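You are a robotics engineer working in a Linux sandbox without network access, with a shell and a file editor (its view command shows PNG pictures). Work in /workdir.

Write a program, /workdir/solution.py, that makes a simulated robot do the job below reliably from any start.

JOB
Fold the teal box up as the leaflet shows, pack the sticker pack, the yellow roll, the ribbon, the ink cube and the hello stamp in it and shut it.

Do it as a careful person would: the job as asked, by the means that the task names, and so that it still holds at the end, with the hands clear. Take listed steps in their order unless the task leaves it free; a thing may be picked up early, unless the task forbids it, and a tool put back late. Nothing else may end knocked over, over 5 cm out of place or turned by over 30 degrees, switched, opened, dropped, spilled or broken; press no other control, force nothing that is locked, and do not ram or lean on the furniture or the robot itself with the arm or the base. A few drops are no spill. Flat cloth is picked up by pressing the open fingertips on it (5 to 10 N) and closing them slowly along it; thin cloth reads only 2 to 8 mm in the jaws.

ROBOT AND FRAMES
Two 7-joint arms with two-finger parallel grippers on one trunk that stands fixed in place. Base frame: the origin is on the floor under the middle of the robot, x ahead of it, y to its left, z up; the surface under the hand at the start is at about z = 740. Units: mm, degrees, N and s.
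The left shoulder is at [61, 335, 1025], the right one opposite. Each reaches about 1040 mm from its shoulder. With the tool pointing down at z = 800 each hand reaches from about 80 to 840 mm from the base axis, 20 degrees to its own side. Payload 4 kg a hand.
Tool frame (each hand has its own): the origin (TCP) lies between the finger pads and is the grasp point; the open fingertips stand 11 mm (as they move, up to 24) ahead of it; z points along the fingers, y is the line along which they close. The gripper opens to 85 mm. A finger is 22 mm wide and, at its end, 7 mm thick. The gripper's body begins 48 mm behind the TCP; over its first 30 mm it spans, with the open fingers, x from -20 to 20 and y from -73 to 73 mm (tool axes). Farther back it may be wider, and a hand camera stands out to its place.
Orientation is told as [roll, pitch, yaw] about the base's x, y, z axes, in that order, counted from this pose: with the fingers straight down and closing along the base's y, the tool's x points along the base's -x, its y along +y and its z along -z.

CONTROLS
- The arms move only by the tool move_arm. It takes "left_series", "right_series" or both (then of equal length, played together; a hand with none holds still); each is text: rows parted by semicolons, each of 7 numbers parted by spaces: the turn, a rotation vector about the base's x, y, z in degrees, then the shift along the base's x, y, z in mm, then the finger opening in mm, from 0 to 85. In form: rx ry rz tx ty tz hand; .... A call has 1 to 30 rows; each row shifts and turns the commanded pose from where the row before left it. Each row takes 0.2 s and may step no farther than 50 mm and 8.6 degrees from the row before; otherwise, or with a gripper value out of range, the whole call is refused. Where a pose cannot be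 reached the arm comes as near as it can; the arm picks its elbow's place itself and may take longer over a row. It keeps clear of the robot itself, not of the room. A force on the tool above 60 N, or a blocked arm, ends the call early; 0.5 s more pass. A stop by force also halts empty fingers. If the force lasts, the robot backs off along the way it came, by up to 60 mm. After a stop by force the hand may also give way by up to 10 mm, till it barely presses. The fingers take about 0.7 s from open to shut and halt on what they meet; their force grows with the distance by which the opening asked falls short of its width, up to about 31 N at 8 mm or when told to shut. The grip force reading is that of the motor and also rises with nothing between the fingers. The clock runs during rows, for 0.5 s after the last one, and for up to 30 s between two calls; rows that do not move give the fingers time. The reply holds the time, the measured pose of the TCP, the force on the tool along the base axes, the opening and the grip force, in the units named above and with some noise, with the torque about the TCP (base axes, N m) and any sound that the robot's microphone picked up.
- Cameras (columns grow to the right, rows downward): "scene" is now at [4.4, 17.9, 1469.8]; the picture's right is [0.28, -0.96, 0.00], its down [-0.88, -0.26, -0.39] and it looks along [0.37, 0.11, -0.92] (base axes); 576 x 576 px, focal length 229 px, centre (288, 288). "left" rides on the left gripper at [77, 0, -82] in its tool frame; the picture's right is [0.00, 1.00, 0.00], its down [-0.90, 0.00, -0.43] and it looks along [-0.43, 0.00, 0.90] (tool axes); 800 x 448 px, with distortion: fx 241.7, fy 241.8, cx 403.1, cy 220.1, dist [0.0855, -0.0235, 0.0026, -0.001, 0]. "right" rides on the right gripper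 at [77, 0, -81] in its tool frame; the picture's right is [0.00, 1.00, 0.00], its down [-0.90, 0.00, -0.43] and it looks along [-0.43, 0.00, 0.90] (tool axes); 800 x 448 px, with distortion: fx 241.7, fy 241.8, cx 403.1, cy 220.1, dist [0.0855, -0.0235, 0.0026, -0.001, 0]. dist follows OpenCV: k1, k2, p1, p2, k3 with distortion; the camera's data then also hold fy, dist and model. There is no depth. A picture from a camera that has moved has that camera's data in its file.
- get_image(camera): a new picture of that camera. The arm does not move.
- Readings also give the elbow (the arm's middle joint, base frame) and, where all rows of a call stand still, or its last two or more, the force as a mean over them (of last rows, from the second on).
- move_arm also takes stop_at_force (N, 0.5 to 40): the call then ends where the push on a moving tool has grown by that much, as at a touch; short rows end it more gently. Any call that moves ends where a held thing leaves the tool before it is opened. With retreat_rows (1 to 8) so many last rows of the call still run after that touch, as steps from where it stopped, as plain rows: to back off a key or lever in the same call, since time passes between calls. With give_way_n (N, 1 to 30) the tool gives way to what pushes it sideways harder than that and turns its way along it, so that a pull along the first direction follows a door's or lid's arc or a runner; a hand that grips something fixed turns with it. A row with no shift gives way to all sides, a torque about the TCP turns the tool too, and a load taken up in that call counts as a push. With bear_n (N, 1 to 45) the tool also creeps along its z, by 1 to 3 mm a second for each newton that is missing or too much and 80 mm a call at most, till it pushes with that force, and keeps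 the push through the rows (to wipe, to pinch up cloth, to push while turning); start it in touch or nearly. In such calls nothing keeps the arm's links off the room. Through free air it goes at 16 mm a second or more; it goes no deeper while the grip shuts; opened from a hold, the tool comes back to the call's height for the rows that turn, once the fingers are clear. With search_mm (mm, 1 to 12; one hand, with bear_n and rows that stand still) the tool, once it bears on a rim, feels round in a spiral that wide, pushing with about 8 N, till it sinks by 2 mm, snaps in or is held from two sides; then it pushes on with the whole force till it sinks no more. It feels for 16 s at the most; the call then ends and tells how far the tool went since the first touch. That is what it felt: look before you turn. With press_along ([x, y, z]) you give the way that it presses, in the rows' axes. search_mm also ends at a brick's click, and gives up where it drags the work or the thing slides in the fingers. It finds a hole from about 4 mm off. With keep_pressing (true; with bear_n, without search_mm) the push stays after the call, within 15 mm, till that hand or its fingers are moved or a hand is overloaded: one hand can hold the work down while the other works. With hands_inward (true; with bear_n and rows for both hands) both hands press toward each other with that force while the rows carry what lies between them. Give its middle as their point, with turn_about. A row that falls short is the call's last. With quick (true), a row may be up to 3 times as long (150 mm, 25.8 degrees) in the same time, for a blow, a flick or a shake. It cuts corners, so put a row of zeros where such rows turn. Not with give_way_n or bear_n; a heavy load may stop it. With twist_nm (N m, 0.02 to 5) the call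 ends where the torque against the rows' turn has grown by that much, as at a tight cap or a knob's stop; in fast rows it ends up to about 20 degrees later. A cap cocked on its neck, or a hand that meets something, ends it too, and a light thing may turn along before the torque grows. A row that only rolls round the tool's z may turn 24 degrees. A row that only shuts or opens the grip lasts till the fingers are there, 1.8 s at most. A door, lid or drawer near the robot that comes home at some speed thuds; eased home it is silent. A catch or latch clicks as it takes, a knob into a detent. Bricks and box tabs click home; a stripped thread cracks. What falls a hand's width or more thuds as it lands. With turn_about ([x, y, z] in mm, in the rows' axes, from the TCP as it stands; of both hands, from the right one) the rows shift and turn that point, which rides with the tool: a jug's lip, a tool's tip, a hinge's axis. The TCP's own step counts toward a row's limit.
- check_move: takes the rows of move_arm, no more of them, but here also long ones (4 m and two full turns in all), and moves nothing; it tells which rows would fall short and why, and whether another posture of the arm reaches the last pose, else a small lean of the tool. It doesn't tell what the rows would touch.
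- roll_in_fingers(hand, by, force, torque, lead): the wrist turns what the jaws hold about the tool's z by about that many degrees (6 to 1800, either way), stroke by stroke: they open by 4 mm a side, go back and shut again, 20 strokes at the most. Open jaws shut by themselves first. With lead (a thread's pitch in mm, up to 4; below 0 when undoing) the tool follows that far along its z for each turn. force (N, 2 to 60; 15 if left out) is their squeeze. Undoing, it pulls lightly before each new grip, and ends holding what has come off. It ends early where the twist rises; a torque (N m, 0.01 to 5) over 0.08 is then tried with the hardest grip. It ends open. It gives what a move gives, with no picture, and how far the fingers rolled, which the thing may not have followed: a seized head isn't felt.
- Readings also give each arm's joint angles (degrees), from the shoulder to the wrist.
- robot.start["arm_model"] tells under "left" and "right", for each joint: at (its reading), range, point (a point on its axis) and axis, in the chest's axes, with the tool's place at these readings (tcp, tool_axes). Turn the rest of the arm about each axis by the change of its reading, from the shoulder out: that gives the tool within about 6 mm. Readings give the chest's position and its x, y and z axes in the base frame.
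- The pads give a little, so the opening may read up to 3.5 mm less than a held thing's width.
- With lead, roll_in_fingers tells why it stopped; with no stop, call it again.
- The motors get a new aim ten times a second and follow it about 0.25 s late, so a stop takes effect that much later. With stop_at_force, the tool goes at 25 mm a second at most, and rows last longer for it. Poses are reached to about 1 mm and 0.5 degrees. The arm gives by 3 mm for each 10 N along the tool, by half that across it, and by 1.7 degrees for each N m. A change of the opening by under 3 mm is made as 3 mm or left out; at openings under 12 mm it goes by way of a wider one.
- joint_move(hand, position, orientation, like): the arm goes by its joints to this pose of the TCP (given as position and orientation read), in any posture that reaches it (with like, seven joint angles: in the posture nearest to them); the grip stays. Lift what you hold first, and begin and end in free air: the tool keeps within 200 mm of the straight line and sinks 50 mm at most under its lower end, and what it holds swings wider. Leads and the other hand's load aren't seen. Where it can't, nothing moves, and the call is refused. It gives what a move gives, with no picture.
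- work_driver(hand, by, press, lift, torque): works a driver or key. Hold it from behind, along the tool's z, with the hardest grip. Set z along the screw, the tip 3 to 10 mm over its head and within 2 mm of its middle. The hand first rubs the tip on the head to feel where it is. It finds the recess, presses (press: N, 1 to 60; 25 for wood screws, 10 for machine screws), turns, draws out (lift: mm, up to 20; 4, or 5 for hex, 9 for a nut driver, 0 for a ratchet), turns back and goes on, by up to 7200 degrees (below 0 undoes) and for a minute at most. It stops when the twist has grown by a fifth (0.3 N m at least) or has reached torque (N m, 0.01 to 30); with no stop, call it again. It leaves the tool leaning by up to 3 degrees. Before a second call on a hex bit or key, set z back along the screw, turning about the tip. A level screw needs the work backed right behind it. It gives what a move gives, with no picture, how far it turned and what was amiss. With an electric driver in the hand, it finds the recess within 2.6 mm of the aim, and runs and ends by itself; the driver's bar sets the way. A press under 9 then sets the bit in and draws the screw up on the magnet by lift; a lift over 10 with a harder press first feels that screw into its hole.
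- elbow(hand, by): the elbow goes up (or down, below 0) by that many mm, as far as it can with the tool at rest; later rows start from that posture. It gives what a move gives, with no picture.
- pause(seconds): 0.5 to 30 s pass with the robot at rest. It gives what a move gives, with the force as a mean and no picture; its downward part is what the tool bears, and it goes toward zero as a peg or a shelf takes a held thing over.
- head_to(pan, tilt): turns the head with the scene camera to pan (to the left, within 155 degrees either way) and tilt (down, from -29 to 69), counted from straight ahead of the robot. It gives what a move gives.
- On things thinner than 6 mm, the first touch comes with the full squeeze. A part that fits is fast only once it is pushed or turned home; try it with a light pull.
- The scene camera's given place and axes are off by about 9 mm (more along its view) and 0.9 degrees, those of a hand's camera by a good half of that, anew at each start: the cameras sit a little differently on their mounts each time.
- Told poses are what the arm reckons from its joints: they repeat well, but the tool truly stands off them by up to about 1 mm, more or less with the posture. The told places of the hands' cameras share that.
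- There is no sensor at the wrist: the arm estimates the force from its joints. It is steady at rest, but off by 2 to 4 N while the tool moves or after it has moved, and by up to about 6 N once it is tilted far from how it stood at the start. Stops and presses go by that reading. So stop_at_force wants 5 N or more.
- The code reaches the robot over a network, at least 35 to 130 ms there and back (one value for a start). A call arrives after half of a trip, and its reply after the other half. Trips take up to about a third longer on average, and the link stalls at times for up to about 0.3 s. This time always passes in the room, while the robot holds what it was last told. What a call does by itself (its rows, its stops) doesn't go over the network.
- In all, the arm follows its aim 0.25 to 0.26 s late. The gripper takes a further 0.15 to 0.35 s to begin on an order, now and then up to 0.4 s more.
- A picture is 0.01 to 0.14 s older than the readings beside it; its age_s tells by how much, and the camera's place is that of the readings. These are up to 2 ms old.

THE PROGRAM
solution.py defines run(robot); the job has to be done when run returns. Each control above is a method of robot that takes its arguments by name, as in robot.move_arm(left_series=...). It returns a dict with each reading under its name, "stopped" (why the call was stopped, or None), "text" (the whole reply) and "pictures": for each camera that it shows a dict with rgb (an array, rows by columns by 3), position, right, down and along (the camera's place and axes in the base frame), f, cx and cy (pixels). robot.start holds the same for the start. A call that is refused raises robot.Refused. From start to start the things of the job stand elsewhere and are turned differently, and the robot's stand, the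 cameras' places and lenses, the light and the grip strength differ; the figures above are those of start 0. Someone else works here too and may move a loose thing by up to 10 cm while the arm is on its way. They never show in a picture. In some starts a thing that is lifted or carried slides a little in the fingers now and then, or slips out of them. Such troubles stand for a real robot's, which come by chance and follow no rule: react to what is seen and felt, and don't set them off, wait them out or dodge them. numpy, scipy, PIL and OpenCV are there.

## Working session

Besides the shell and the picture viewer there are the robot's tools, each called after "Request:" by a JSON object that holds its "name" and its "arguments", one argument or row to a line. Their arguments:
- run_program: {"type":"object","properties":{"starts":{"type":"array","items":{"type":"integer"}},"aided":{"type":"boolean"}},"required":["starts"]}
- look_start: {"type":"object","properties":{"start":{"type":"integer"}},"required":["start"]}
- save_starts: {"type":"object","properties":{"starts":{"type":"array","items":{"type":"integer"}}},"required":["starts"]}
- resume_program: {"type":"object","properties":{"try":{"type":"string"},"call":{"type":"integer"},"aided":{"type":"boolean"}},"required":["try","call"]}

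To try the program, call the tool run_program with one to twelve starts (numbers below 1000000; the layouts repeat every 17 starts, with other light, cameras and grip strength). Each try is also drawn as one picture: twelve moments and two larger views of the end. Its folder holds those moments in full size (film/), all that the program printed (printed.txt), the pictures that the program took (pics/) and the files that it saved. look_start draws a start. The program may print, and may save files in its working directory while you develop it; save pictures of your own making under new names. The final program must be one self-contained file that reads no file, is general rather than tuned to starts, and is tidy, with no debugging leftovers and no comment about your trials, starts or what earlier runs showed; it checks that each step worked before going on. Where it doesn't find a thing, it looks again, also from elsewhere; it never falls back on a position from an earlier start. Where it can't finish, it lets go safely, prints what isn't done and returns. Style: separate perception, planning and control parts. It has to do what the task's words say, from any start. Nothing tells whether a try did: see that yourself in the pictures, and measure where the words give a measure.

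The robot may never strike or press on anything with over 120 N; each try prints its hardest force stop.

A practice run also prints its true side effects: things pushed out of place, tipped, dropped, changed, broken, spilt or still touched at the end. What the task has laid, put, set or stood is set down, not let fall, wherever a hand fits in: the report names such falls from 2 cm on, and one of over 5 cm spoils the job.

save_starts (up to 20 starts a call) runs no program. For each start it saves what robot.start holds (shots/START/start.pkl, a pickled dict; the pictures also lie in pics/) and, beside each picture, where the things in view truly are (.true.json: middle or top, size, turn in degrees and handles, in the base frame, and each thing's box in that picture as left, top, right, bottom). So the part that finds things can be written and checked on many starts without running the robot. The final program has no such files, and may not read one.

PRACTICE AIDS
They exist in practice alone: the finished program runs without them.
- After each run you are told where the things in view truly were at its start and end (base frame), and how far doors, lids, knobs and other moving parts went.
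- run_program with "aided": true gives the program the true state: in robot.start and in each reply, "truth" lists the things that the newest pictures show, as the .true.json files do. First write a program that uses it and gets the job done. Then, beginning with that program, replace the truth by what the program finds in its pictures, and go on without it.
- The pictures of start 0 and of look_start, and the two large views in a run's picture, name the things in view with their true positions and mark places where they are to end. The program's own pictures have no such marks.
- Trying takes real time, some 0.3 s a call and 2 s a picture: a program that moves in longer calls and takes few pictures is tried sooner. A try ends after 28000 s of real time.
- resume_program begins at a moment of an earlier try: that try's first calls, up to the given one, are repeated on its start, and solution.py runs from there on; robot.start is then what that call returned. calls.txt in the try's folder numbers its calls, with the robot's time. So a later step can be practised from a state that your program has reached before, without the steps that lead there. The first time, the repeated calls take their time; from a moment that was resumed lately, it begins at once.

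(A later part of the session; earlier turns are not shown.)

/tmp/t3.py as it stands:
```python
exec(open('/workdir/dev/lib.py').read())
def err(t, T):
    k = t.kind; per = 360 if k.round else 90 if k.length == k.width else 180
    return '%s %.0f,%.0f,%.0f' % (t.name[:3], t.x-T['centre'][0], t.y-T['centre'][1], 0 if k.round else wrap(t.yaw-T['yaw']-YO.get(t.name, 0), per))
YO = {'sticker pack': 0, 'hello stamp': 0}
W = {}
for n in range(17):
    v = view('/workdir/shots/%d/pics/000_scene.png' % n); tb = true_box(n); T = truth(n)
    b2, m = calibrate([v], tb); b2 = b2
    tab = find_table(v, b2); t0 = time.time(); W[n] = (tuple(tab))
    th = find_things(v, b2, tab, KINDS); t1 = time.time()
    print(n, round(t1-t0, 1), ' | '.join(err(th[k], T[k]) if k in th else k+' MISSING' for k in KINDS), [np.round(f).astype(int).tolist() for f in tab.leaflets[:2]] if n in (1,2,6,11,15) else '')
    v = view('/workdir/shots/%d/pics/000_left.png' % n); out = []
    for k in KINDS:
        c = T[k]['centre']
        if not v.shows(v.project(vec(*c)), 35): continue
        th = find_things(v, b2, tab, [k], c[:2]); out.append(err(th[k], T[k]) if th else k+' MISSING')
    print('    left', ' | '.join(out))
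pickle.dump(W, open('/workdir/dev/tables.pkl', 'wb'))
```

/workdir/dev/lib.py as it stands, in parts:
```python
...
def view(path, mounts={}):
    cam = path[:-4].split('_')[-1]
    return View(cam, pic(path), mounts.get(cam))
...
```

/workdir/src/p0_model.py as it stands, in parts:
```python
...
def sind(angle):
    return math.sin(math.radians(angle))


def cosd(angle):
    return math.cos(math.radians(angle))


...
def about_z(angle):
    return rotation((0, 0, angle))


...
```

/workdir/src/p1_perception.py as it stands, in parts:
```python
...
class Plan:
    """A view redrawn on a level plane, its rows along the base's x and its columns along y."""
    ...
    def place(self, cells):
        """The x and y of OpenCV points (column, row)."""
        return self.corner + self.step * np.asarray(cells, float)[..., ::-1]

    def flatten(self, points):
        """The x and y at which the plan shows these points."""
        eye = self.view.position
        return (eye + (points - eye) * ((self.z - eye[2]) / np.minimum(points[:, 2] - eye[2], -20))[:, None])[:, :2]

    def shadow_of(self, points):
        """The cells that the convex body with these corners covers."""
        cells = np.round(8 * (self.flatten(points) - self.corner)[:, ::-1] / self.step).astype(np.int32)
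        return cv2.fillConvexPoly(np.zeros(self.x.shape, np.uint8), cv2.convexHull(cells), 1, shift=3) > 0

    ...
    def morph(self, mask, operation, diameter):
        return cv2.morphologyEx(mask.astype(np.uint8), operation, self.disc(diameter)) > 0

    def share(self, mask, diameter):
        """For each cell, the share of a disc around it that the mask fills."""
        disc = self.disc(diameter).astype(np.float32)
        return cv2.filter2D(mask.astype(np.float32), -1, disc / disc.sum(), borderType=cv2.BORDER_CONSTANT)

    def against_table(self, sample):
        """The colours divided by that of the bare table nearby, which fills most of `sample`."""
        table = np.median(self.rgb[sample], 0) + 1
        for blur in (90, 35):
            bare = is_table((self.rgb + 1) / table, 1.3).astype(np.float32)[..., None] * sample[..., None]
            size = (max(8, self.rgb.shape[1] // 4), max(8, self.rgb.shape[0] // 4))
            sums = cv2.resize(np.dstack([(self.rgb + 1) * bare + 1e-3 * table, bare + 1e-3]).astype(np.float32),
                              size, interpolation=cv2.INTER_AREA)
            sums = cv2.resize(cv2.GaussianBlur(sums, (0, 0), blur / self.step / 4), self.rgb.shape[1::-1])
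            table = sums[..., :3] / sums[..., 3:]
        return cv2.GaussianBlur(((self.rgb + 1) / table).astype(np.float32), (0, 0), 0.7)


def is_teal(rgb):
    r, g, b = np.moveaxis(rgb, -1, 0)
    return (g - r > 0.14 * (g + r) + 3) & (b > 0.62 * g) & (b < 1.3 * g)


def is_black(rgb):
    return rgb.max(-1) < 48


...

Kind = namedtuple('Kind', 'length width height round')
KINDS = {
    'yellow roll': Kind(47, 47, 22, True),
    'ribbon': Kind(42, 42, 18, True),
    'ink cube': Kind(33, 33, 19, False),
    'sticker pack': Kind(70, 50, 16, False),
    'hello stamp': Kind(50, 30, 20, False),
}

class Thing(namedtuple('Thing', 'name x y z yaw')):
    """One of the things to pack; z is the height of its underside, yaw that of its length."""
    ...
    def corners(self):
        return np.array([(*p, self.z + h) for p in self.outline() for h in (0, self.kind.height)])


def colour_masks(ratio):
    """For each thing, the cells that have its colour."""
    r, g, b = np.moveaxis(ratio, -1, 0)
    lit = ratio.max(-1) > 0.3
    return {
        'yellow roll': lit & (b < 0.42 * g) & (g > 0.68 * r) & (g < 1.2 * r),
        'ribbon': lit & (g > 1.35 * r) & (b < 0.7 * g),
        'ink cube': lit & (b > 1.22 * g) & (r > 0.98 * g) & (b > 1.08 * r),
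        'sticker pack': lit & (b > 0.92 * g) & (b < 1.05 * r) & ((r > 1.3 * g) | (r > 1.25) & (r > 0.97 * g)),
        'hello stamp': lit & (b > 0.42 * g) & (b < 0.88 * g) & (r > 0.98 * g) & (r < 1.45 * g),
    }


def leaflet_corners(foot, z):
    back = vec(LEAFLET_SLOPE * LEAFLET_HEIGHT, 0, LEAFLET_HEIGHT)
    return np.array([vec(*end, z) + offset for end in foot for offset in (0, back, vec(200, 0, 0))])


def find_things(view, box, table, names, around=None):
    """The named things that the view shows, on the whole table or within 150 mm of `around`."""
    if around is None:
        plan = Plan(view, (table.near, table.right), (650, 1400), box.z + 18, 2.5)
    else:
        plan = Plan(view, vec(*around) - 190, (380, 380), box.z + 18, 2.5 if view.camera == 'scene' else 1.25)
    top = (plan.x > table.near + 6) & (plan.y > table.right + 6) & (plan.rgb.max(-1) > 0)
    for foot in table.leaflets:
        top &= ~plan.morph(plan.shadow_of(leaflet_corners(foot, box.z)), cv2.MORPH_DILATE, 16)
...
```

View /workdir/pics/m.png

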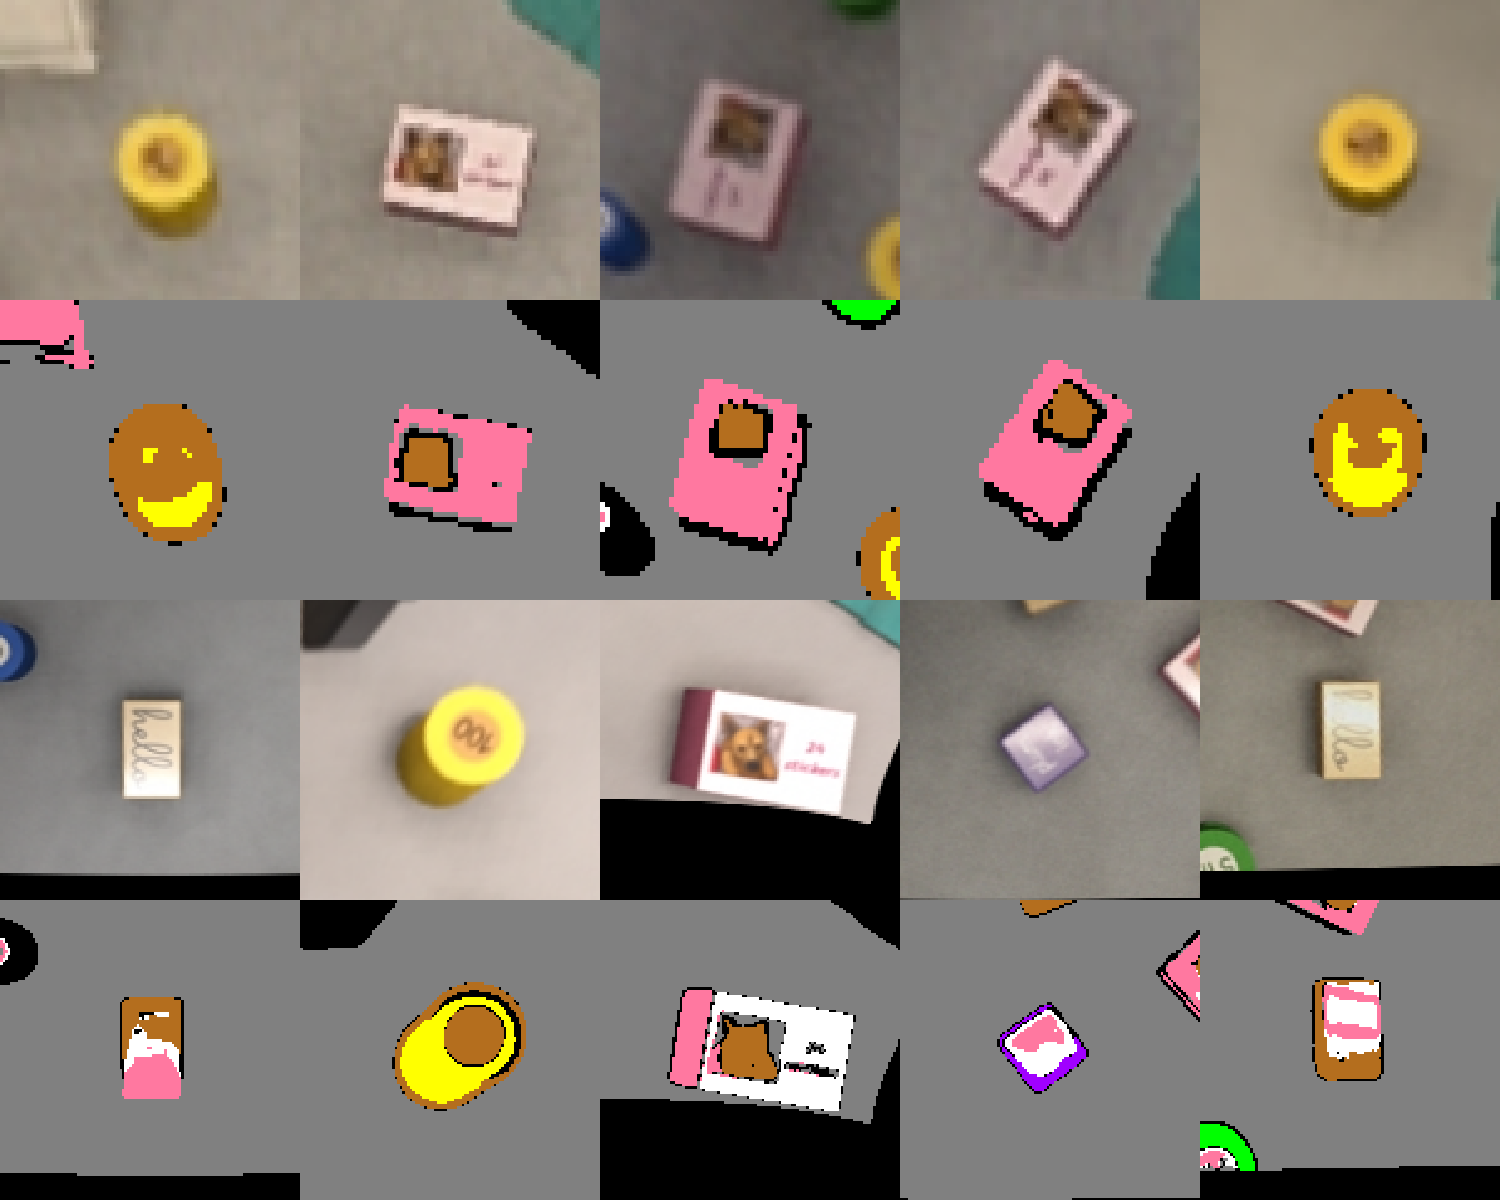

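```bash
cd /workdir; python3 - <<'EOF'
s = open('src/p1_perception.py').read()
a = s.index("def colour_masks("); b = s.index("def leaflet_corners(")
s = s[:a] + '''def colour_masks(ratio):
    """For each thing, the cells that have its colour."""
    r, g, b = np.moveaxis(ratio, -1, 0)
    lit = ratio.max(-1) > 0.3
    return {
        'ribbon': lit & (g > 1.3 * r) & (b < 0.72 * g),
        'ink cube': lit & (b > 1.2 * g) & (r > 0.98 * g) & (b > 1.08 * r),
        'yellow roll': lit & (b < 0.55 * g) & (g > 0.72 * r) & (g < 1.2 * r),
        'sticker pack': (r > 1.05) & (r > 0.96 * g) & (r < 1.5 * g) & (b > 0.92 * g),
        'hello stamp': lit & (b > 0.42 * g) & (b < 0.9 * g) & (r > 0.98 * g) & (r < 1.6 * g),
    }


''' + s[b:]
s = s.replace('''    'yellow roll': Kind(47, 47, 22, True),
    'ribbon': Kind(42, 42, 18, True),
    'ink cube': Kind(33, 33, 19, False),
    'sticker pack': Kind(70, 50, 16, False),
    'hello stamp': Kind(50, 30, 20, False),
''', '''    'ribbon': Kind(42, 42, 18, True, True),
    'ink cube': Kind(33, 33, 19, False, True),
    'yellow roll': Kind(47, 47, 22, True, True),
    'sticker pack': Kind(70, 50, 16, False, False),
    'hello stamp': Kind(50, 30, 20, False, False),
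''').replace("'length width height round'", "'length width height round vivid'")
a = s.index("def find_things(")
s = s[:a] + '''def patches(plan, mask, least, most):
    """The connected parts of a mask, filled to their hulls, with an area in the range (mm2)."""
    for contour in cv2.findContours(mask.astype(np.uint8), cv2.RETR_EXTERNAL, cv2.CHAIN_APPROX_NONE)[0]:
        hull = cv2.convexHull(contour)
        if least < cv2.contourArea(hull) * plan.step ** 2 < most:
            yield cv2.fillConvexPoly(np.zeros(mask.shape, np.uint8), hull, 1) > 0


def find_things(view, box, table, around=None):
    """The things to pack that the view shows, on the whole table or in a square `around` a place."""
    if around is None:
        plan = Plan(view, (table.near, table.right), (650, 1400), box.z + 18, 2.5)
    else:
        plan = Plan(view, vec(*around) - 190, (380, 380), box.z + 18, 2.5 if view.camera == 'scene' else 1.25)
    top = (plan.x > table.near + 4) & (plan.y > table.right + 6) & (plan.rgb.max(-1) > 0)
    for foot in table.leaflets:
        top &= ~plan.morph(plan.shadow_of(leaflet_corners(foot, box.z)), cv2.MORPH_DILATE, 16)
    card = is_teal(plan.rgb)
    sample = top & ~card & ~is_black(plan.rgb) & (plan.x < table.near + 420)
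    if sample.mean() < 0.02:
        return {}
    ratio = plan.against_table(sample)
    colours = colour_masks(ratio)
    grey = (ratio.max(-1) < 1.14 * ratio.min(-1)) & (ratio.mean(-1) < 1.2) & (plan.rgb.min(-1) < 243)
    cool = (ratio[..., 0] < 0.93 * ratio[..., 1]) & (ratio[..., 2] > 0.8 * ratio[..., 1])
    dark = top & ~card & (ratio.max(-1) < 0.5) & (view.camera == 'scene')
    matter = top & ~grey & ~cool & (ratio.max(-1) > 0.3) | top & colours['ribbon']
    things = {}
    for name, kind in KINDS.items():
        area, found = kind.length * kind.width, []
        seeds = plan.morph(matter & colours[name] if kind.vivid else matter, cv2.MORPH_CLOSE, 2 * plan.step)
        seeds = plan.morph(seeds, cv2.MORPH_OPEN, 2 * plan.step)
        for patch in patches(plan, seeds, 0.35 * area, 2.6 * area):
            if colours[name][patch].mean() < 0.1:
                continue
            body = patch | matter & plan.morph(patch, cv2.MORPH_DILATE, 4 * plan.step * kind.vivid)
            cost, thing = fit_silhouette(plan, Thing(name, plan.x[patch].mean(), plan.y[patch].mean(), box.z, 0), body)
            crowding = dark[plan.morph(patch, cv2.MORPH_DILATE, 40) & ~patch].mean()
            if cost < 1.2 + 0.6 * plan.step:
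                found.append((cost + 20 * crowding, thing))
        if found and min(found)[0] < 6:
            things[name] = min(found)[1]
            matter &= ~plan.morph(plan.shadow_of(things[name].corners()), cv2.MORPH_DILATE, 4 * plan.step)
    return things


def fit_silhouette(plan, guess, mask):
    """The thing placed so that its outline in the plan best matches the mask's, and the misfit."""
    ways = np.array([(cosd(a), sind(a)) for a in range(0, 360, 6)])
    seen = (np.c_[plan.x[mask], plan.y[mask]] @ ways.T).max(0) + plan.step / 2
    slopes = np.c_[ways, np.ones(len(ways))]
    fits = []
    for yaw in [0] if guess.kind.round else np.arange(-90, 90, 1.5):
        misses = seen - (plan.flatten(guess._replace(yaw=yaw).corners()) @ ways.T).max(0)
        weights = np.ones(len(ways))
        for _ in range(4):
            shift = np.linalg.lstsq(slopes * weights[:, None], misses * weights, rcond=None)[0]
            left = np.abs(misses - slopes @ shift)
            weights = 1 / np.sqrt(1 + (left / plan.step) ** 2)
        cost = np.minimum(left, 4 * plan.step).mean() + 0.6 * max(0, abs(shift[2]) - plan.step)
        fits.append((cost, guess._replace(x=guess.x + shift[0], y=guess.y + shift[1], yaw=yaw)))
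    return min(fits)
'''
a = s.index("    def share(self"); b = s.index("    def against_table(")
s = s[:a] + s[b:]
open('src/p1_perception.py', 'w').write(s)
s = open('/tmp/t3.py').read()
s = s.replace("find_things(v, b2, tab, KINDS)", "find_things(v, b2, tab)").replace("find_things(v, b2, tab, [k], c[:2]); out.append(err(th[k], T[k]) if th else", "find_things(v, b2, tab, c[:2]); out.append(err(th[k], T[k]) if k in th else")
s = s.replace("b2 = b2\n", """b2 = tb; R = about_z(tb.yaw-_b.yaw); v.position = R @ (v.position-_b.origin)+tb.origin; v.axes = R @ v.axes\n""").replace("b2, m = calibrate", "_b, m = calibrate")
s = s.replace(", [np.round(f).astype(int).tolist() for f in tab.leaflets[:2]] if n in (1,2,6,11,15) else ''", "")
open('/tmp/t3.py', 'w').write(s)
EOF
python3 /tmp/t3.py
```

```text
0 0.4 rib 0,-1,0 | ink 1,-0,-0 | yel 0,0,0 | sti -1,-1,0 | hel -0,1,-6
    left ink 4,6,1 | yel 1,5,0 | sti -1,9,0
1 0.4 rib -0,-1,0 | ink -2,1,-0 | yel -1,-2,0 | sti -4,0,-1 | hel -2,-1,-3
    left rib -0,-3,0 | ink -1,-4,1 | sti -2,-3,-1 | hel 0,-2,0
2 0.4 rib 1,1,0 | ink 2,0,0 | yel 1,1,0 | sti 0,1,0 | hel 1,-0,-4
    left rib -5,-2,0 | ink -6,-1,-2 | yel -5,-1,0 | sti -8,-2,-1
3 0.4 rib 2,-0,0 | ink 3,0,-2 | yel 2,0,0 | sti 1,0,-0 | hel 3,-1,4
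    left rib -2,-6,0 | ink -3,-7,2 | yel -2,-5,0 | sti -2,-6,-0 | hel -0,-6,2
4 0.5 rib 4,-0,0 | ink 6,-2,6 | yel 3,-2,0 | sti 5,-2,-2 | hel 6,-1,-4
    left ink 8,-3,1 | yel 9,-1,0 | sti 8,-2,0 | hel 9,-2,0
5 0.4 rib -2,0,0 | ink -1,-1,-2 | yel -2,0,0 | sti -2,0,0 | hel -1,1,4
    left rib 2,-4,0 | sti -2,-1,0 | hel 3,3,2
6 0.4 rib 2,-0,0 | ink -0,-2,0 | yel 1,-1,0 | sti 0,-2,2 | hel 3,-1,-6
    left rib -3,-2,0 | ink -6,-1,2 | yel -4,-2,0 | sti -4,-1,0 | hel -4,-2,-1
7 0.4 rib -0,0,0 | ink 1,1,4 | yel 0,0,0 | sti -1,0,1 | hel 1,2,-0
    left rib 1,-10,0 | ink 12,-22,2 | yel 6,-18,0 | sti 9,-15,1 | hel 12,-11,-0
8 0.4 rib -1,0,0 | ink 1,-1,-2 | yel -3,1,0 | sti -0,-1,-0 | hel 0,-1,-1
    left rib -7,-4,0 | yel -11,-2,0 | hel -5,-6,0
9 0.4 rib 2,0,0 | ink 3,-0,4 | yel 3,1,0 | sti 2,-0,2 | hel 2,1,0
    left rib -5,-5,0 | ink -7,-8,-1 | sti -5,-7,0
10 0.4 rib 0,-0,0 | ink 0,-0,9 | yel -1,-1,0 | sti 1,0,1 | hel 2,-0,-4
    left rib 1,-12,0 | ink 1,-7,2 | yel 3,-10,0 | sticker pack MISSING | hel -2,-10,1
11 0.5 rib 1,-1,0 | ink 5,1,-2 | yel 3,1,0 | sti 4,-1,1 | hel 2,1,-5
    left rib -1,-6,0 | sti -1,-3,-0
12 0.4 rib -4,-1,0 | ink -1,-0,0 | yel -2,-2,0 | sti -1,-0,0 | hel -1,-1,2
    left rib 5,-4,0 | sti 4,3,0
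13 0.4 rib 2,-1,0 | ink 1,-1,-2 | yel 1,-1,0 | sti 2,-2,-1 | hel 2,-0,1
    left rib -1,4,0 | ink -2,3,0 | yel -2,2,0 | sti -1,3,-1
14 0.4 rib 4,0,0 | ink 5,-1,2 | yel 2,-2,0 | sti 3,-0,0 | hel 5,-1,0
    left ink -2,3,2 | yel 5,0,0 | sti 1,1,0 | hel 4,3,2
15 0.4 rib -0,-0,0 | ink 1,-0,2 | yel -1,-0,0 | sti -1,0,0 | hel 0,-0,0
    left rib -3,2,0 | ink 1,3,-2 | yel -4,-2,0 | sti -9,2,2 | hel -1,-2,-1
16 0.4 rib 0,-1,0 | ink 4,1,0 | yel 1,-1,0 | sti 3,-1,1 | hel 4,-0,2
    left rib -1,9,0 | yel -5,11,0 | sti 3,5,1
```

```bash
cd /workdir; for r in 027 035 037 038 039 041; do echo "== $r"; cut -c1-170 runs/${r}_start14/printed.txt | grep -v settle | head -75; done | cut -c1-150 | sed 's/  */ /g' | awk 'NR<=215'
```

```text
== 027
press #6 t=13.7 r p [ -0.1 -63.1 28.1] F [-6.5 -5.2 35.2] w 0.0 lag [ 0.1 1. -16.2]
LOOK #7 17s box=493,-213,741/179/0
push #10 t=19.8 l p [-100.3 -1.7 21.2] F [-18.4 4.4 7.9] w 63.2 lag [13.1 1.7 -1.1]
lift #11 t=23.4 l p [-92.1 -1.1 43.4] F [-18. 4.7 5.7] w 63.6 lag [14.3 1.1 1. ]
60 #14 t=31.5 l p [-78.9 -1. 57.2] F [-5.6 1. 1.5] w 61.2 lag [ 3.8 1. -0.4]
over #15 t=37.9 l p [-25.5 33.2 42.5] F [-4.1 2.3 9.4] w 61.6 lag [ 1.3 2.5 -6.9]
LOOK #16 62s held box=496,-213,741/178/0 Nbe=-63.0 Nfe=-63.0 Nside=156.3
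LOOK #18 69s rest box=496,-213,741/178/0 Nbe=-29.0 Nfe=-29.0 Nside=85.5
pinch #20 t=44.6 l p [-85.3 23.9 38. ] F [ 0.5 0.3 -0.2] w 2.8 lag [-0.7 -0.1 0.5]
press #29 t=64.4 l p [ 0.6 55.3 28.5] F [-6.9 9.2 33.6] w 0.0 lag [ -0.6 1.8 -20.5]
LOOK #30 100s box=412,-231,741/180/0 Nfe=-29.0 Nside=85.5
push #33 t=69.8 r p [100.4 -1.7 24.2] F [17.5 -2. -3.6] w 62.8 lag [-13.2 1.7 -4.1]
lift #34 t=73.0 r p [92.4 -2.3 46. ] F [14.5 -4.4 -0.6] w 62.8 lag [-11.4 2.3 -5.5]
60 #37 t=80.9 r p [78.4 -0.1 58.2] F [ 4.7 -2.4 -0.3] w 60.8 lag [-3.3 0.1 -1.4]
over #38 t=87.3 r p [ 29.4 -34.2 41.5] F [5.1 2.9 9.8] w 61.6 lag [-5.2 -1.5 -5.9]
LOOK #39 134s held box=412,-235,741/178/0 Fbe=-58.7 Ffe=-58.7 Fside=155.0 Nfe=-28.9 Nside=85.5
LOOK #41 139s rest box=412,-235,741/178/0 Fbe=-27.5 Ffe=-27.4 Fside=85.2 Nfe=-28.9 Nside=85.5
ear #44 t=97.9 r p [ 54.8 -68.3 52.8] F [-0.6 -3.5 -1.2] w 0.0 lag [-0.1 0.2 -0.5]
LOOK #45 152s held box=412,-235,741/178/0 Fbe=133.5 Ffe=-27.1 Fside=83.1 Nfe=-28.9 Nside=85.5
ear #48 t=108.4 r p [-49. -67. 53.2] F [ 2.4 -2.4 -2.1] w 0.0 lag [-1.2 0.1 -0. ]
LOOK #49 167s held box=412,-235,741/178/0 Ffe=-27.1 Fside=80.8 Nbe=135.4 Nfe=-28.9 Nside=83.4
LOOK #52 174s ears box=412,-235,741/178/0 Ffe=-27.1 Fside=80.8 Nbe=75.5 Nfe=-28.9 Nside=80.7
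== 035
ear #3 t=99.9 r p [ 66.2 -54.5 47.8] F [-1.1 -3.2 -3.9] w 0.0 lag [-0.6 0.2 0.5]
LOOK #4 168s held box=412,-235,741/178/0 Fbe=159.8 Ffe=-27.3 Fside=79.9 Nfe=-28.9 Nside=85.5
ear #7 t=112.8 r p [-60.4 -53.6 48.4] F [-1.8 -4.2 -0.3] w 0.0 lag [-1.4 -0.2 0.8]
LOOK #8 194s held box=412,-235,741/178/0 Ffe=-27.2 Fside=79.8 Nbe=157.1 Nfe=-28.9 Nside=80.3
press #15 t=125.3 r p [ 0.2 -57.5 23.6] F [-2.7 -1.9 26.6] w 0.0 lag [-0.2 0.4 -9.1]
LOOK #16 216s box=411,-232,741/178/0 Fbe=90.6 Ffe=-27.2 Fside=79.8 Nbe=89.9 Nside=80.3
ear #18 t=132.9 l p [54.3 55.9 48.8] F [-1.8 0.9 0.2] w 0.0 lag [ 0.7 -0.6 -0.1]
LOOK #19 233s held box=411,-232,741/178/0 Fbe=90.6 Ffe=149.7 Fside=79.4 Nbe=89.8 Nside=80.3
ear #22 t=144.6 l p [-58.4 54.5 47.4] F [0.9 2.1 0.3] w 0.0 lag [-0.2 -0.9 -0.2]
LOOK #23 256s held box=411,-232,741/178/0 Fbe=90.6 Ffe=84.6 Fside=79.1 Nbe=89.8 Nfe=150.5 Nside=80.5
LOOK #26 264s box=411,-232,741/178/0 Fbe=90.6 Ffe=84.6 Fside=79.1 Nbe=89.8 Nside=80.4
push #29 t=153.4 l p [ 1.4 146.2 21.7] F [-2.1 15.2 9.4] w 63.2 lag [ -1.4 -10.1 -1.6]
lift1 #30 t=154.8 l p [ 1.3 146.3 25.1] F [-0.4 13.6 -0.1] w 62.4 lag [ -1.3 -10.2 2.3]
lift4 #31 t=156.4 l p [ 1.3 144.9 33.7] F [-0.4 11.3 1.2] w 62.4 lag [-1.3 -8.8 2.3]
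lift8 #32 t=158.0 l p [ 1.3 142.1 44.9] F [-0.1 9.4 2.2] w 62.0 lag [-1.3 -7.4 1.1]
LOOK #33 282s box=411,-233,741/178/0 front=5.8 inner=8.2 Fbe=90.5 Ffe=84.5 Fside=79.1 Nbe=89.8 Nfe=84.9 top=8.8
lift16 #34 t=160.2 l p [ 1.5 134.3 61.6] F [-0.7 9.6 2.4] w 62.0 lag [-1.5 -5.7 0.7]
lift24 #35 t=162.0 l p [ 0.4 122.6 76. ] F [-0.3 0.8 -0.4] w 60.4 lag [-0.4 -0.4 -0.4]
lift30 #36 t=163.6 l p [ 0.6 116.1 84.9] F [ 0.1 0.6 -0.4] w 60.4 lag [-0.6 -0.2 -0.9]
LOOK #37 292s box=411,-233,741/178/0 inner=-1.2 Fbe=90.5 Ffe=84.5 Fside=79.1 Nbe=89.8 Nfe=84.9
LOOK #39 298s box=411,-233,741/178/0 inner=-1.2 Fbe=90.5 Ffe=84.5 Fside=79.1 Nbe=89.8 Nfe=84.9
40 #40 t=170.8 l p [ 0.6 108.2 85.7] F [-0.6 0.9 0.6] w 60.4 lag [-0.6 -0.5 -0.1]
LOOK #41 305s box=411,-232,741/178/0 inner=-1.2 Fbe=90.5 Ffe=84.5 Fside=79.1 Nbe=89.8 Nfe=84.9
90 #42 t=175.3 l p [ 0.2 33.3 98.1] F [-0.1 -0.3 0.4] w 60.4 lag [-0.2 -0.4 -0. ]
LOOK #43 314s box=411,-232,741/178/0 Fbe=90.5 Ffe=84.5 Fside=79.1 Nbe=89.8 Nfe=84.9 Nside=80.4
LOOK #45 321s box=411,-232,741/178/0 inner=-1.2 Fbe=90.5 Ffe=84.5 Fside=79.1 Nbe=89.8 Nfe=84.9
over #47 t=185.0 l p [ 0.9 70.7 54.3] F [0.3 0.4 0.8] w 45.6 lag [-0.9 -0.7 -0.3]
down26 #48 t=186.4 l p [ 0.7 63.2 49. ] F [-0.7 0.4 0.7] w 41.6 lag [-0.7 -0.7 -0.5]
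down18 #49 t=187.8 l p [ 1. 66. 42.] F [0.5 0.7 0. ] w 36.4 lag [-1. -1. -0.9]
down11 #50 t=189.2 l p [ 0.8 69.3 35.1] F [ 0. -0.2 0.7] w 30.4 lag [-0.8 -1.3 -0.4]
down7 #51 t=190.5 l p [ 0.8 71.3 32. ] F [-0.1 -0.3 0.9] w 25.6 lag [-0.8 -0.8 -0.9]
LOOK #52 345s box=411,-232,741/178/0 inner=-1.2 Fbe=90.5 Ffe=84.5 Fside=79.1 Nbe=89.8 Nfe=84.9
w17 #53 t=192.4 l p [ 0.9 75.4 33.8] F [-0.3 -0. -0.5] w 16.4 lag [-0.9 -0.9 -0.4]
w10 #54 t=194.0 l p [ 0.8 79.2 33.6] F [ 0. -0.8 0.4] w 9.2 lag [-0.8 -1.2 -0.1]
w0 #55 t=195.8 l p [ 0.6 83.8 34. ] F [-0. 0.2 0.4] w 0.0 lag [-0.6 -0.8 -0.8]
LOOK #56 356s box=411,-232,741/178/0 inner=-1.2 Fbe=90.5 Ffe=84.5 Fside=79.1 Nbe=89.8 Nfe=84.9
click #59 t=201.8 l p [-0.2 69.6 62.8] F [-1. 0.3 0.5] w 0.0 lag [ 0.2 0.4 -0.6]
LOOK #61 371s box=411,-232,741/178/0 Fbe=90.5 Ffe=84.5 Fside=79.1 Nbe=89.8 Nfe=84.9 Nside=80.4
 #63 t=205.7 l p [ 0.5 77. 46.1] F [0.2 0.6 0.5] w 0.0 lag [-0.5 0.5 -0.9]
press #69 t=216.7 r p [ 0.4 -118.6 32.7] F [-11.3 -0.3 47.9] w 0.0 lag [ -0.4 -0.6 -18.6]
LOOK #70 393s box=420,-233,742/179/0 front=-0.9 inner=-0.8 Fbe=91.6 Ffe=84.5 Fside=92.2 Nbe=89.8 Nside=80.4 top=1.4
28 #72 t=223.1 l p [ 0.8 64.7 118.1] F [-1.2 0.8 0.6] w 0.0 lag [-0.8 -0.2 -0.5]
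LOOK #73 406s box=421,-233,742/179/0 front=-1.0 Fbe=91.6 Ffe=84.5 Fside=92.2 Nbe=89.8 Nfe=84.9 Nside=80.4 top=1.4
94 #75 t=230.7 l p [ -0.8 -102. 185.7] F [-3.2 6.1 1.2] w 0.0 lag [ 0.8 -2.2 -1.3]
LOOK #76 422s back=1.6 box=422,-233,742/179/1 front=-2.7 Fbe=90.9 Ffe=84.4 Fside=92.3 Nbe=89.8 Nside=80.4
LOOK #78 428s back=1.6 box=422,-233,742/179/0 front=-2.0 Fbe=91.0 Ffe=84.4 Fside=92.3 Nbe=89.7 Nside=80.4
 ! 80 ['left hand out of reach, approached as far as the arm can: row 8 (row 8: joint 4 at its end (1 is at the shoulder); short by 40.0 mm and 4.0 
Traceback (most recent call last):
 File "solution.py", line 313, in run
 c.frame(); move_over(c, 455, -170); back_wall(c); near_wing(c)
 ~~~~~~~~~^^^
 File "solution.py", line 305, in near_wing
 c.move(right=[hover(H, 50)], left=[hover(tray_at(50,-25), 240), hover(S, 240), hover(S, 100)])
 ~~~~~~^^^^^^^^^^^^^^^^^^^^^^^^^^^^^^^^^^^^^^^^^^^^^^^^^^^^^^^^^^^^^^^^^^^^^^^^^^^^^^^^^^^^^^^^
 File "solution.py", line 98, in move
 if 'out of reach' in s.last['text']: raise RuntimeError('short')
 ^^^^^^^^^^^^^^^^^^^^^^^^^^^
RuntimeError: short
== 037
push #3 t=153.6 l p [ 1.6 145.2 20.2] F [-2.8 21.4 9.6] w 64.0 lag [ -1.6 -14.1 -0.1]
lift #4 t=157.0 l p [ 2. 137.2 45.1] F [-3.5 22.8 9.5] w 64.4 lag [ -2. -14.6 -0.4]
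40 #6 t=164.6 l p [ 1.2 112. 75.4] F [0.3 4.9 0.9] w 61.2 lag [-1.2 -2.4 0.4]
LOOK #7 32s box=412,-230,741/179/0 front=22.1 inner=28.7 Fbe=90.5 Ffe=84.5 Fside=79.1 Nbe=89.8 Nfe=84.9 top=26.0
a #8 t=166.9 l p [ 1.6 78.8 82.2] F [-0.1 4.4 3.1] w 61.2 lag [-1.6 -2.2 -0.4]
LOOK #9 38s box=412,-230,741/179/0 front=36.3 inner=28.8 Fbe=90.5 Ffe=84.5 Fside=79.1 Nbe=89.8 Nfe=84.9 top=57.8
b #10 t=169.0 l p [ 1.9 47.2 78.9] F [-0.7 3.5 5. ] w 61.2 lag [-1.9 -0.6 -3.1]
LOOK #11 43s box=412,-230,741/179/0 front=62.0 inner=26.3 Fbe=90.5 Ffe=97.3 Fside=79.6 Nbe=89.8 Nfe=94.6 top=75.9
c #12 t=171.6 l p [ 1.9 32.8 69.6] F [-0.7 1.8 5.9] w 61.6 lag [-1.9 -0.2 -3.8]
LOOK #13 48s box=412,-229,741/179/0 front=86.1 inner=23.8 Fbe=90.5 Ffe=125.4 Fside=89.8 Nbe=89.8 Nfe=121.9 top=75.9
LOOK #15 53s box=412,-229,741/179/0 front=43.4 inner=13.7 Fbe=90.5 Ffe=84.6 Fside=85.8 Nbe=89.8 Nfe=85.0 top=41.3
== 038
up #2 t=179.7 l p [-0.4 84.8 72.8] F [-2.1 1.7 2. ] w 48.4 lag [ 0.4 -0.4 0.3]
LOOK #3 54s box=412,-230,741/179/0 front=86.8 inner=16.7 Fbe=90.5 Ffe=89.8 Fside=84.8 Nbe=89.8 Nfe=89.2 top=55.5
over #4 t=181.6 l p [ 1. 69.9 55.6] F [-1.7 0.9 5.7] w 46.0 lag [-1. 0.1 -1.6]
LOOK #5 59s box=412,-230,741/179/0 front=90.8 inner=29.1 Fbe=90.5 Ffe=95.9 Fside=87.9 Nbe=89.8 Nfe=95.6 top=77.3
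down26 #6 t=183.1 l p [ 0.5 61.7 50.2] F [-0.4 1.6 3.5] w 41.2 lag [-0.5 0.8 -1.7]
down18 #7 t=184.5 l p [ 0.7 64.7 43.5] F [-0.4 0.3 6.1] w 35.2 lag [-0.7 0.3 -2.4]
down11 #8 t=185.9 l p [ 0.6 68.4 37.4] F [0.1 2.3 5.3] w 28.0 lag [-0.6 -0.4 -2.7]
 ! 9 stopped in row 3 (left hand): the held thing left the tool; the commanded pose is now the measured one []
after stop #9 t=187.5 l p [ 0.5 69.5 33.2] F [ 0. -0.5 1.2] w 25.6 lag [0. 0. 0.]
after stop #9 t=187.5 r p [ 1. -60.8 25. ] F [-0.9 -1.2 2.5] w 0.0 lag [0. 0. 0.]
down7 #10 t=188.4 l p [ 0.4 69.6 33.2] F [-0.1 0.2 3.5] w 25.6 lag [-0.4 0.9 -2.1]
LOOK #11 73s box=412,-230,741/179/0 front=90.1 inner=57.9 Fbe=90.5 Ffe=89.7 Fside=90.4 Nbe=89.8 Nfe=89.7 top=97.8
w17 #12 t=190.8 l p [ 0.5 73.7 34.4] F [-1.1 -0. 2.7] w 20.8 lag [-0.5 0.8 -1. ]
w10 #13 t=192.4 l p [ 0.5 76.2 34.9] F [-0.1 -3.5 1.6] w 16.8 lag [-0.5 1.8 -1.4]
w0 #14 t=194.2 l p [-0. 81.1 34.9] F [ 0.9 -3.8 2.8] w 9.2 lag [ 0. 1.9 -1.7]
LOOK #15 85s box=412,-226,741/179/0 front=89.8 inner=106.9 Fbe=90.5 Ffe=89.6 Fside=88.4 Nbe=89.7 Nfe=89.6 top=73.4
 ! 18 ['heard: click, click']
click #18 t=201.2 l p [ 0.2 69. 67.1] F [-0.5 1.8 8.5] w 0.0 lag [-0.2 1. -4.9]
LOOK #20 100s box=412,-226,741/179/0 front=89.4 inner=97.7 Fbe=90.4 Ffe=89.6 Fside=88.7 Nbe=89.7 Nfe=89.6 top=81.3
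 #22 t=205.4 l p [ 0.6 77.5 44.9] F [-0.5 0.2 1.1] w 9.6 lag [-0.6 -0. 0.3]
press #29 t=217.8 r p [ 0.1 -119.5 23.1] F [-6.2 -2.3 33.2] w 0.0 lag [ -0.1 0.3 -13.2]
LOOK #30 122s box=455,-171,741/-180/0 front=89.4 inner=97.7 Fbe=90.4 Ffe=89.6 Nbe=89.7 Nfe=89.6 top=81.3
28 #32 t=224.0 l p [ 0.7 69.2 120.7] F [-4. 11.3 7.1] w 0.0 lag [-0.7 -4.7 -3.1]
LOOK #33 133s back=29.1 box=455,-181,781/-180/29 front=90.6 inner=97.7 Fbe=90.1 Ffe=90.9 lid=0.7 Nbe=89.4 Nfe=90.9 top=81.3
94 #35 t=231.6 l p [ 1.4 -104.5 191.8] F [-0.1 2.4 6.6] w 0.0 lag [-1.4 0.3 -7.4]
LOOK #36 146s back=91.4 box=455,-255,823/-180/92 front=90.3 inner=97.7 Fbe=110.5 Ffe=90.7 lid=1.4 Nbe=110.5 Nfe=90.7 top=81.3
LOOK #38 151s back=39.8 box=455,-190,794/-180/40 front=89.4 inner=97.6 Fbe=89.7 Ffe=89.7 lid=1.2 Nbe=89.0 Nfe=89.7 top=81.4
press #44 t=243.5 r p [ 15.4 -270.3 23.5] F [-9.5 -0.7 37.4] w 0.0 lag [ -0.4 0.2 -16.2]
LOOK #45 165s back=39.8 box=455,-190,794/-180/40 Fbe=89.7 Nbe=89.0 Nfe=89.6 Nside=88.7
push #48 t=249.1 l p [ -88. -182.8 22.8] F [-16. 6. 6.8] w 62.4 lag [13.9 1.4 -1.1]
lift #49 t=252.7 l p [ -84.3 -182.5 37.5] F [-18.1 4.4 1.6] w 62.4 lag [17.6 1.1 3.3]
LOOK #51 186s back=39.8 box=456,-190,794/-180/40 Fbe=89.7 Nbe=88.9 Nfe=89.6 Nwing=8.6 Nside=88.7
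60 #53 t=260.2 l p [ -72. -182.5 51.9] F [-7. 1.9 1.6] w 60.8 lag [5.4 1.3 0.4]
over #55 t=269.5 l p [ -26. -179.4 34.5] F [-3.2 0.6 4.5] w 60.0 lag [ 0.4 1.1 -3. ]
LOOK #56 208s held back=39.8 box=456,-190,794/-180/40 Fbe=89.6 Fside=88.7 Nbe=88.9 Nwing=171.1 Nside=88.7
LOOK #58 214s rest back=39.8 box=456,-190,794/-180/40 Fbe=89.6 Nbe=88.9 Nfe=89.6 Nwing=100.5 Nside=88.7
== 039
press #8 t=284.9 l p [ -22.8 -159. 26.6] F [-7.9 16.5 36.1] w 0.0 lag [ -1.3 2.2 -31.1]
LOOK #11 183s back=39.8 box=457,-191,794/-180/40 Fbe=89.6 Fside=88.7 Nbe=88.9 Nwing=100.5 Nside=88.7
push #14 t=294.8 r p [ 86.4 -242.1 22. ] F [22.7 -0.6 -1.2] w 63.6 lag [-12.3 4.2 -0.6]
lift #15 t=298.0 r p [ 81.1 -242.5 38.8] F [19.9 -1.8 3.2] w 63.6 lag [-11.2 4.6 -2.1]
60 #18 t=305.6 r p [ 67.5 -238.8 49.9] F [ 7.1 -1.3 -1.6] w 60.8 lag [-0.9 0.7 2.2]
over #20 t=314.6 r p [ 26. -246.6 33.8] F [ 3.8 -1.9 3.5] w 60.4 lag [0.4 0.9 1.9]
LOOK #21 220s held back=39.7 box=460,-194,794/178/40 Fbe=89.6 Fwing=172.0 Fside=88.7 Nbe=88.9 Nwing=100.5 Nside=88.7
LOOK #23 224s rest back=39.7 box=460,-194,794/178/40 Fbe=89.6 Fwing=101.2 Fside=88.7 Nbe=88.9 Nwing=100.5 Nside=88.7
push #27 t=326.4 r p [ 32. -288.6 22.1] F [ -0.5 -25.7 -1.4] w 64.0 lag [-2. 17.4 -2. ]
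lift #28 t=329.8 r p [ 32. -278.1 45.1] F [ -3.6 -19.4 9.4] w 64.0 lag [-2. 13.1 -7.2]
LOOK #30 249s back=39.7 box=459,-193,794/179/40 Fbe=89.6 Fwing=101.2 Fside=88.7 lidflap=18.1 Nbe=88.9 Nwing=100.5 Nside=88.7
60 #32 t=337.7 r p [ 30.7 -265.2 51.8] F [ 1.2 -6.8 -3.8] w 60.0 lag [-0.7 2.1 -0.2]
over #34 t=346.8 r p [ 35.6 -221.4 33.7] F [ 0.8 -2.4 1.6] w 60.0 lag [-0.8 0.4 -0.5]
LOOK #35 268s held back=39.7 box=459,-193,794/179/40 Fbe=89.6 Fwing=101.1 Fside=88.7 lidflap=171.8 Nbe=88.9 Nwing=100.5 Nside=88.7
LOOK #37 273s rest back=39.7 box=459,-193,794/179/40 Fbe=89.6 Fwing=101.1 Fside=88.7 lidflap=101.1 Nbe=88.9 Nwing=100.4 Nside=88.7
LOOK #43 282s back=38.6 box=458,-190,792/179/39 Fbe=89.6 Fwing=101.1 lidflap=101.1 Nbe=88.9 Nwing=100.4 Nside=88.7 top=81.5
== 041
over #1 t=339.7 r p [ 32.7 -247.2 57.9] F [-1.1 -3.7 -1.9] w 60.0 lag [1.4 0.1 0.6]
LOOK #2 110s back=39.7 box=459,-193,794/179/40 Fbe=89.6 Fwing=101.2 Fside=88.7 lidflap=110.6 Nbe=88.9 Nwing=100.5 Nside=88.7 top=81.5
LOOK #7 121s back=38.7 box=458,-190,793/179/39 inner=97.5 Fbe=89.6 Fwing=101.1 lidflap=56.2 Nbe=88.9 Nwing=100.5 Nside=88.7 top=81.5
down #11 t=362.5 l p [ 1.8 78.2 74.7] F [-2.1 1. 7.8] w 0.0 lag [-1.8 1. -4.1]
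LOOK #12 135s box=459,-172,741/179/0 front=89.5 inner=97.5 Ffe=89.6 Fside=88.7 lidflap=56.2 Nfe=89.6 Nside=88.7 top=81.5
hold #13 t=363.9 l p [ 0.8 77.2 74.4] F [-4.3 2.8 12.7] w 0.0 lag [-0.8 2. -7.8]
52 #16 t=373.8 r p [ -0. -61.2 70.2] F [-1.3 -3. 0.5] w 85.2 lag [0. 0. 0.]
LOOK #17 151s back=90.6 box=459,-172,741/179/0 front=90.6 inner=97.4 Fbe=90.1 Ffe=90.8 lid=50.6 lidflap=56.1 Nbe=90.1 Nfe=90.8 top=81.6
LOOK #21 158s back=90.6 box=459,-162,741/179/0 front=89.4 inner=97.3 Fbe=90.1 Fwing=101.0 lid=65.8 lidflap=56.1 Nbe=90.1 Nwing=100.4 top=81.7
flap #22 t=383.5 l p [ 1.1 72.7 92. ] F [-0.9 5.5 0.4] w 0.0 lag [-1.1 -1.9 1.4]
LOOK #23 166s back=84.2 box=459,-167,741/179/0 front=89.4 inner=97.3 Fbe=89.1 Ffe=89.6 lid=71.3 lidflap=110.2 Nbe=89.1 Nfe=89.6 top=81.7
 #24 t=385.3 l p [ 1.4 76.8 77. ] F [-0.4 4.4 0.9] w 0.0 lag [-1.4 -1.4 1.2]
 #24 t=385.3 r p [ 0.9 -49.3 63.7] F [-1. -4.9 1.4] w 85.6 lag [-0.9 1.8 -2.2]
LOOK #25 170s back=85.2 box=460,-169,741/179/0 front=89.4 inner=97.3 Fbe=89.1 Ffe=89.6 lid=76.3 lidflap=104.3 Nbe=89.1 Nfe=89.6 top=81.7
 #26 t=387.0 l p [ 0.6 79.7 73.7] F [-0.7 3.9 -0.4] w 0.0 lag [-0.6 -1.2 2.3]
 #26 t=387.0 r p [ 1.3 -46.8 60.9] F [-0.5 -4.6 2.4] w 85.6 lag [-1.3 1.8 -2.8]
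LOOK #27 174s back=86.6 box=460,-169,741/179/0 front=89.4 inner=97.3 Fbe=89.3 Ffe=89.6 lid=80.3 lidflap=102.1 Nbe=89.3 Nfe=89.6 top=81.7
LOOK #29 180s back=86.2 box=459,-162,741/179/0 Fbe=89.2 Fwing=100.7 Fside=88.8 lid=83.2 lidflap=90.7 Nbe=89.2 Nwing=100.1 Nside=88.8 top=81.7
home #30 t=394.3 r p [ -0.3 -42.1 49.2] F [1.5 0.7 1.1] w 85.2 lag [ 0.3 -0.1 -1.2]
LOOK #31 186s back=87.4 box=459,-161,741/179/0 front=89.4 Fbe=89.6 Fwing=100.6 Fside=89.5 lid=94.5 Nbe=89.6 Nwing=99.9 Nside=89.5 top=81.7
off #32 t=399.1 r p [ -0.2 -49.7 83. ] F [ 0.1 -0.3 -3.6] w 85.2 lag [ 0.2 -0.5 -0. ]
LOOK #33 191s back=87.4 box=459,-161,741/179/0 front=89.4 Fbe=89.6 Fwing=100.6 Fside=89.5 lid=94.5 Nbe=89.6 Nwing=99.9 Nside=89.5 top=81.7
off #34 t=403.2 r p [ -0.3 -80.5 213.4] F [-0.5 -0.4 -3.3] w 85.2 lag [ 0.3 0.3 -0.4]
LOOK #36 197s back=87.4 box=459,-161,741/179/0 front=89.4 inner=97.3 Ffe=89.6 Fwing=100.6 lid=94.5 lidflap=85.1 Nfe=89.6 Nwing=99.9 top=81.7
LOOK #37 211s back=87.4 box=459,-161,741/179/0 front=89.4 inner=97.3 Ffe=89.6 Fwing=100.6 lid=94.5 lidflap=85.1 Nwing=99.9 top=81.7
```

```bash
cd /workdir; cat > /tmp/lay.py <<'EOF'
import numpy as np, itertools, math
from scipy.optimize import minimize
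K = {'rib': (42,42,1), 'ink': (33,33,0), 'yel': (47,47,1), 'sti': (70,50,0), 'hel': (50,30,0)}
def shape(k, u, v, d):
    l, w, r = K[k]
    if r: return (u, v, 0, 0, l/2)
    return (u, v, w/2, l/2, 0) if d == 0 else (u, v, l/2, w/2, 0)
def fingers(k, u, v, d):
    w = K[k][1]; o = w/2+4+6.75
    return [(u+s*o, v, 6.75, 11, 0) if d == 0 else (u, v+s*o, 11, 6.75, 0) for s in (1,-1)]
def gap(a, b):
    dx = abs(a[0]-b[0])-a[2]-b[2]; dy = abs(a[1]-b[1])-a[3]-b[3]
    return (math.hypot(dx, dy) if dx > 0 and dy > 0 else max(dx, dy))-a[4]-b[4]
def cons(x, order, D):
    out = []; S = []
    for i, k in enumerate(order):
        s = shape(k, x[2*i], x[2*i+1], D[i]); hu, hv = s[2]+s[4], s[3]+s[4]
        out += [76-s[0]-hu, 76+s[0]-hu, 67-s[1]-hv, 69+s[1]-hv]
        for f in fingers(k, x[2*i], x[2*i+1], D[i]):
            out += [84.5-abs(f[0])-f[2], 72.5-f[1]-f[3], 77+f[1]-f[3]]+[gap(f, t) for t in S]
        out += [gap(s, t) for t in S]; S.append(s)
    return np.array(out)-x[-1]
rng = np.random.default_rng(0); res = []
import time; t0 = time.time()
while time.time()-t0 < 100:
    order = list(rng.permutation(list(K))); D = rng.integers(0, 2, 5)
    x0 = np.r_[rng.uniform(-45, 45, 10), -10]
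    r = minimize(lambda x: -x[-1], x0, constraints={'type': 'ineq', 'fun': cons, 'args': (order, D)}, method='SLSQP', options={'maxiter': 40})
    if cons(r.x, order, D).min() > -0.05: res.append((r.x[-1], [(str(k), round(r.x[2*i]), round(r.x[2*i+1]), 'uv'[D[i]]) for i, k in enumerate(order)]))
res.sort(reverse=True); print(len(res))
for r in res[:14]: print(round(r[0], 1), r[1])
EOF
python3 /tmp/lay.py
```

```text
4162
5.8 [('yel', 38, 38, 'u'), ('rib', -10, 23, 'v'), ('sti', 36, -28, 'u'), ('ink', -54, 32, 'v'), ('hel', -28, -30, 'u')]
5.8 [('yel', -47, -18, 'v'), ('ink', 45, -44, 'u'), ('rib', 1, -33, 'v'), ('hel', -44, 36, 'u'), ('sti', 35, 24, 'v')]
5.8 [('ink', 46, 6, 'v'), ('rib', 7, 40, 'u'), ('hel', -45, 28, 'v'), ('yel', 36, -40, 'u'), ('sti', -36, -28, 'u')]
5.7 [('sti', -8, -28, 'u'), ('ink', -6, 33, 'u'), ('yel', 47, -30, 'v'), ('hel', 41, 33, 'v'), ('rib', -49, 28, 'v')]
5.7 [('rib', -11, 27, 'v'), ('ink', -54, 33, 'v'), ('hel', 41, 34, 'v'), ('yel', -44, -30, 'v'), ('sti', 36, -24, 'u')]
5.6 [('ink', -54, -2, 'v'), ('sti', 35, -27, 'u'), ('hel', -21, -39, 'v'), ('yel', 38, 38, 'u'), ('rib', -30, 40, 'u')]
5.6 [('ink', -54, -2, 'v'), ('sti', 36, -28, 'u'), ('rib', 40, 39, 'u'), ('yel', -10, 26, 'v'), ('hel', -19, -39, 'v')]
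5.5 [('rib', -50, 28, 'v'), ('sti', 37, 27, 'u'), ('yel', 38, -38, 'u'), ('ink', -10, -2, 'v'), ('hel', -44, -39, 'v')]
5.5 [('ink', 1, -46, 'u'), ('hel', -46, -32, 'v'), ('sti', 2, 27, 'u'), ('rib', -50, 28, 'v'), ('yel', 47, -30, 'v')]
5.5 [('ink', -42, -38, 'v'), ('hel', 46, -38, 'u'), ('sti', -36, 23, 'u'), ('rib', 5, -33, 'v'), ('yel', 36, 35, 'u')]
5.4 [('rib', -50, -33, 'v'), ('sti', -17, 25, 'v'), ('yel', 47, 26, 'v'), ('ink', 49, -38, 'v'), ('hel', 2, -38, 'v')]
5.4 [('yel', -38, -37, 'u'), ('ink', 49, -2, 'v'), ('sti', -37, 27, 'u'), ('rib', 40, 41, 'u'), ('hel', 16, -39, 'v')]
5.3 [('rib', -50, -8, 'v'), ('yel', -20, 32, 'u'), ('sti', 37, -29, 'u'), ('hel', 41, 37, 'u'), ('ink', -10, -38, 'v')]
5.3 [('rib', -41, 2, 'u'), ('sti', 33, 18, 'v'), ('yel', -15, -40, 'u'), ('hel', 47, -38, 'u'), ('ink', -41, 45, 'u')]
```

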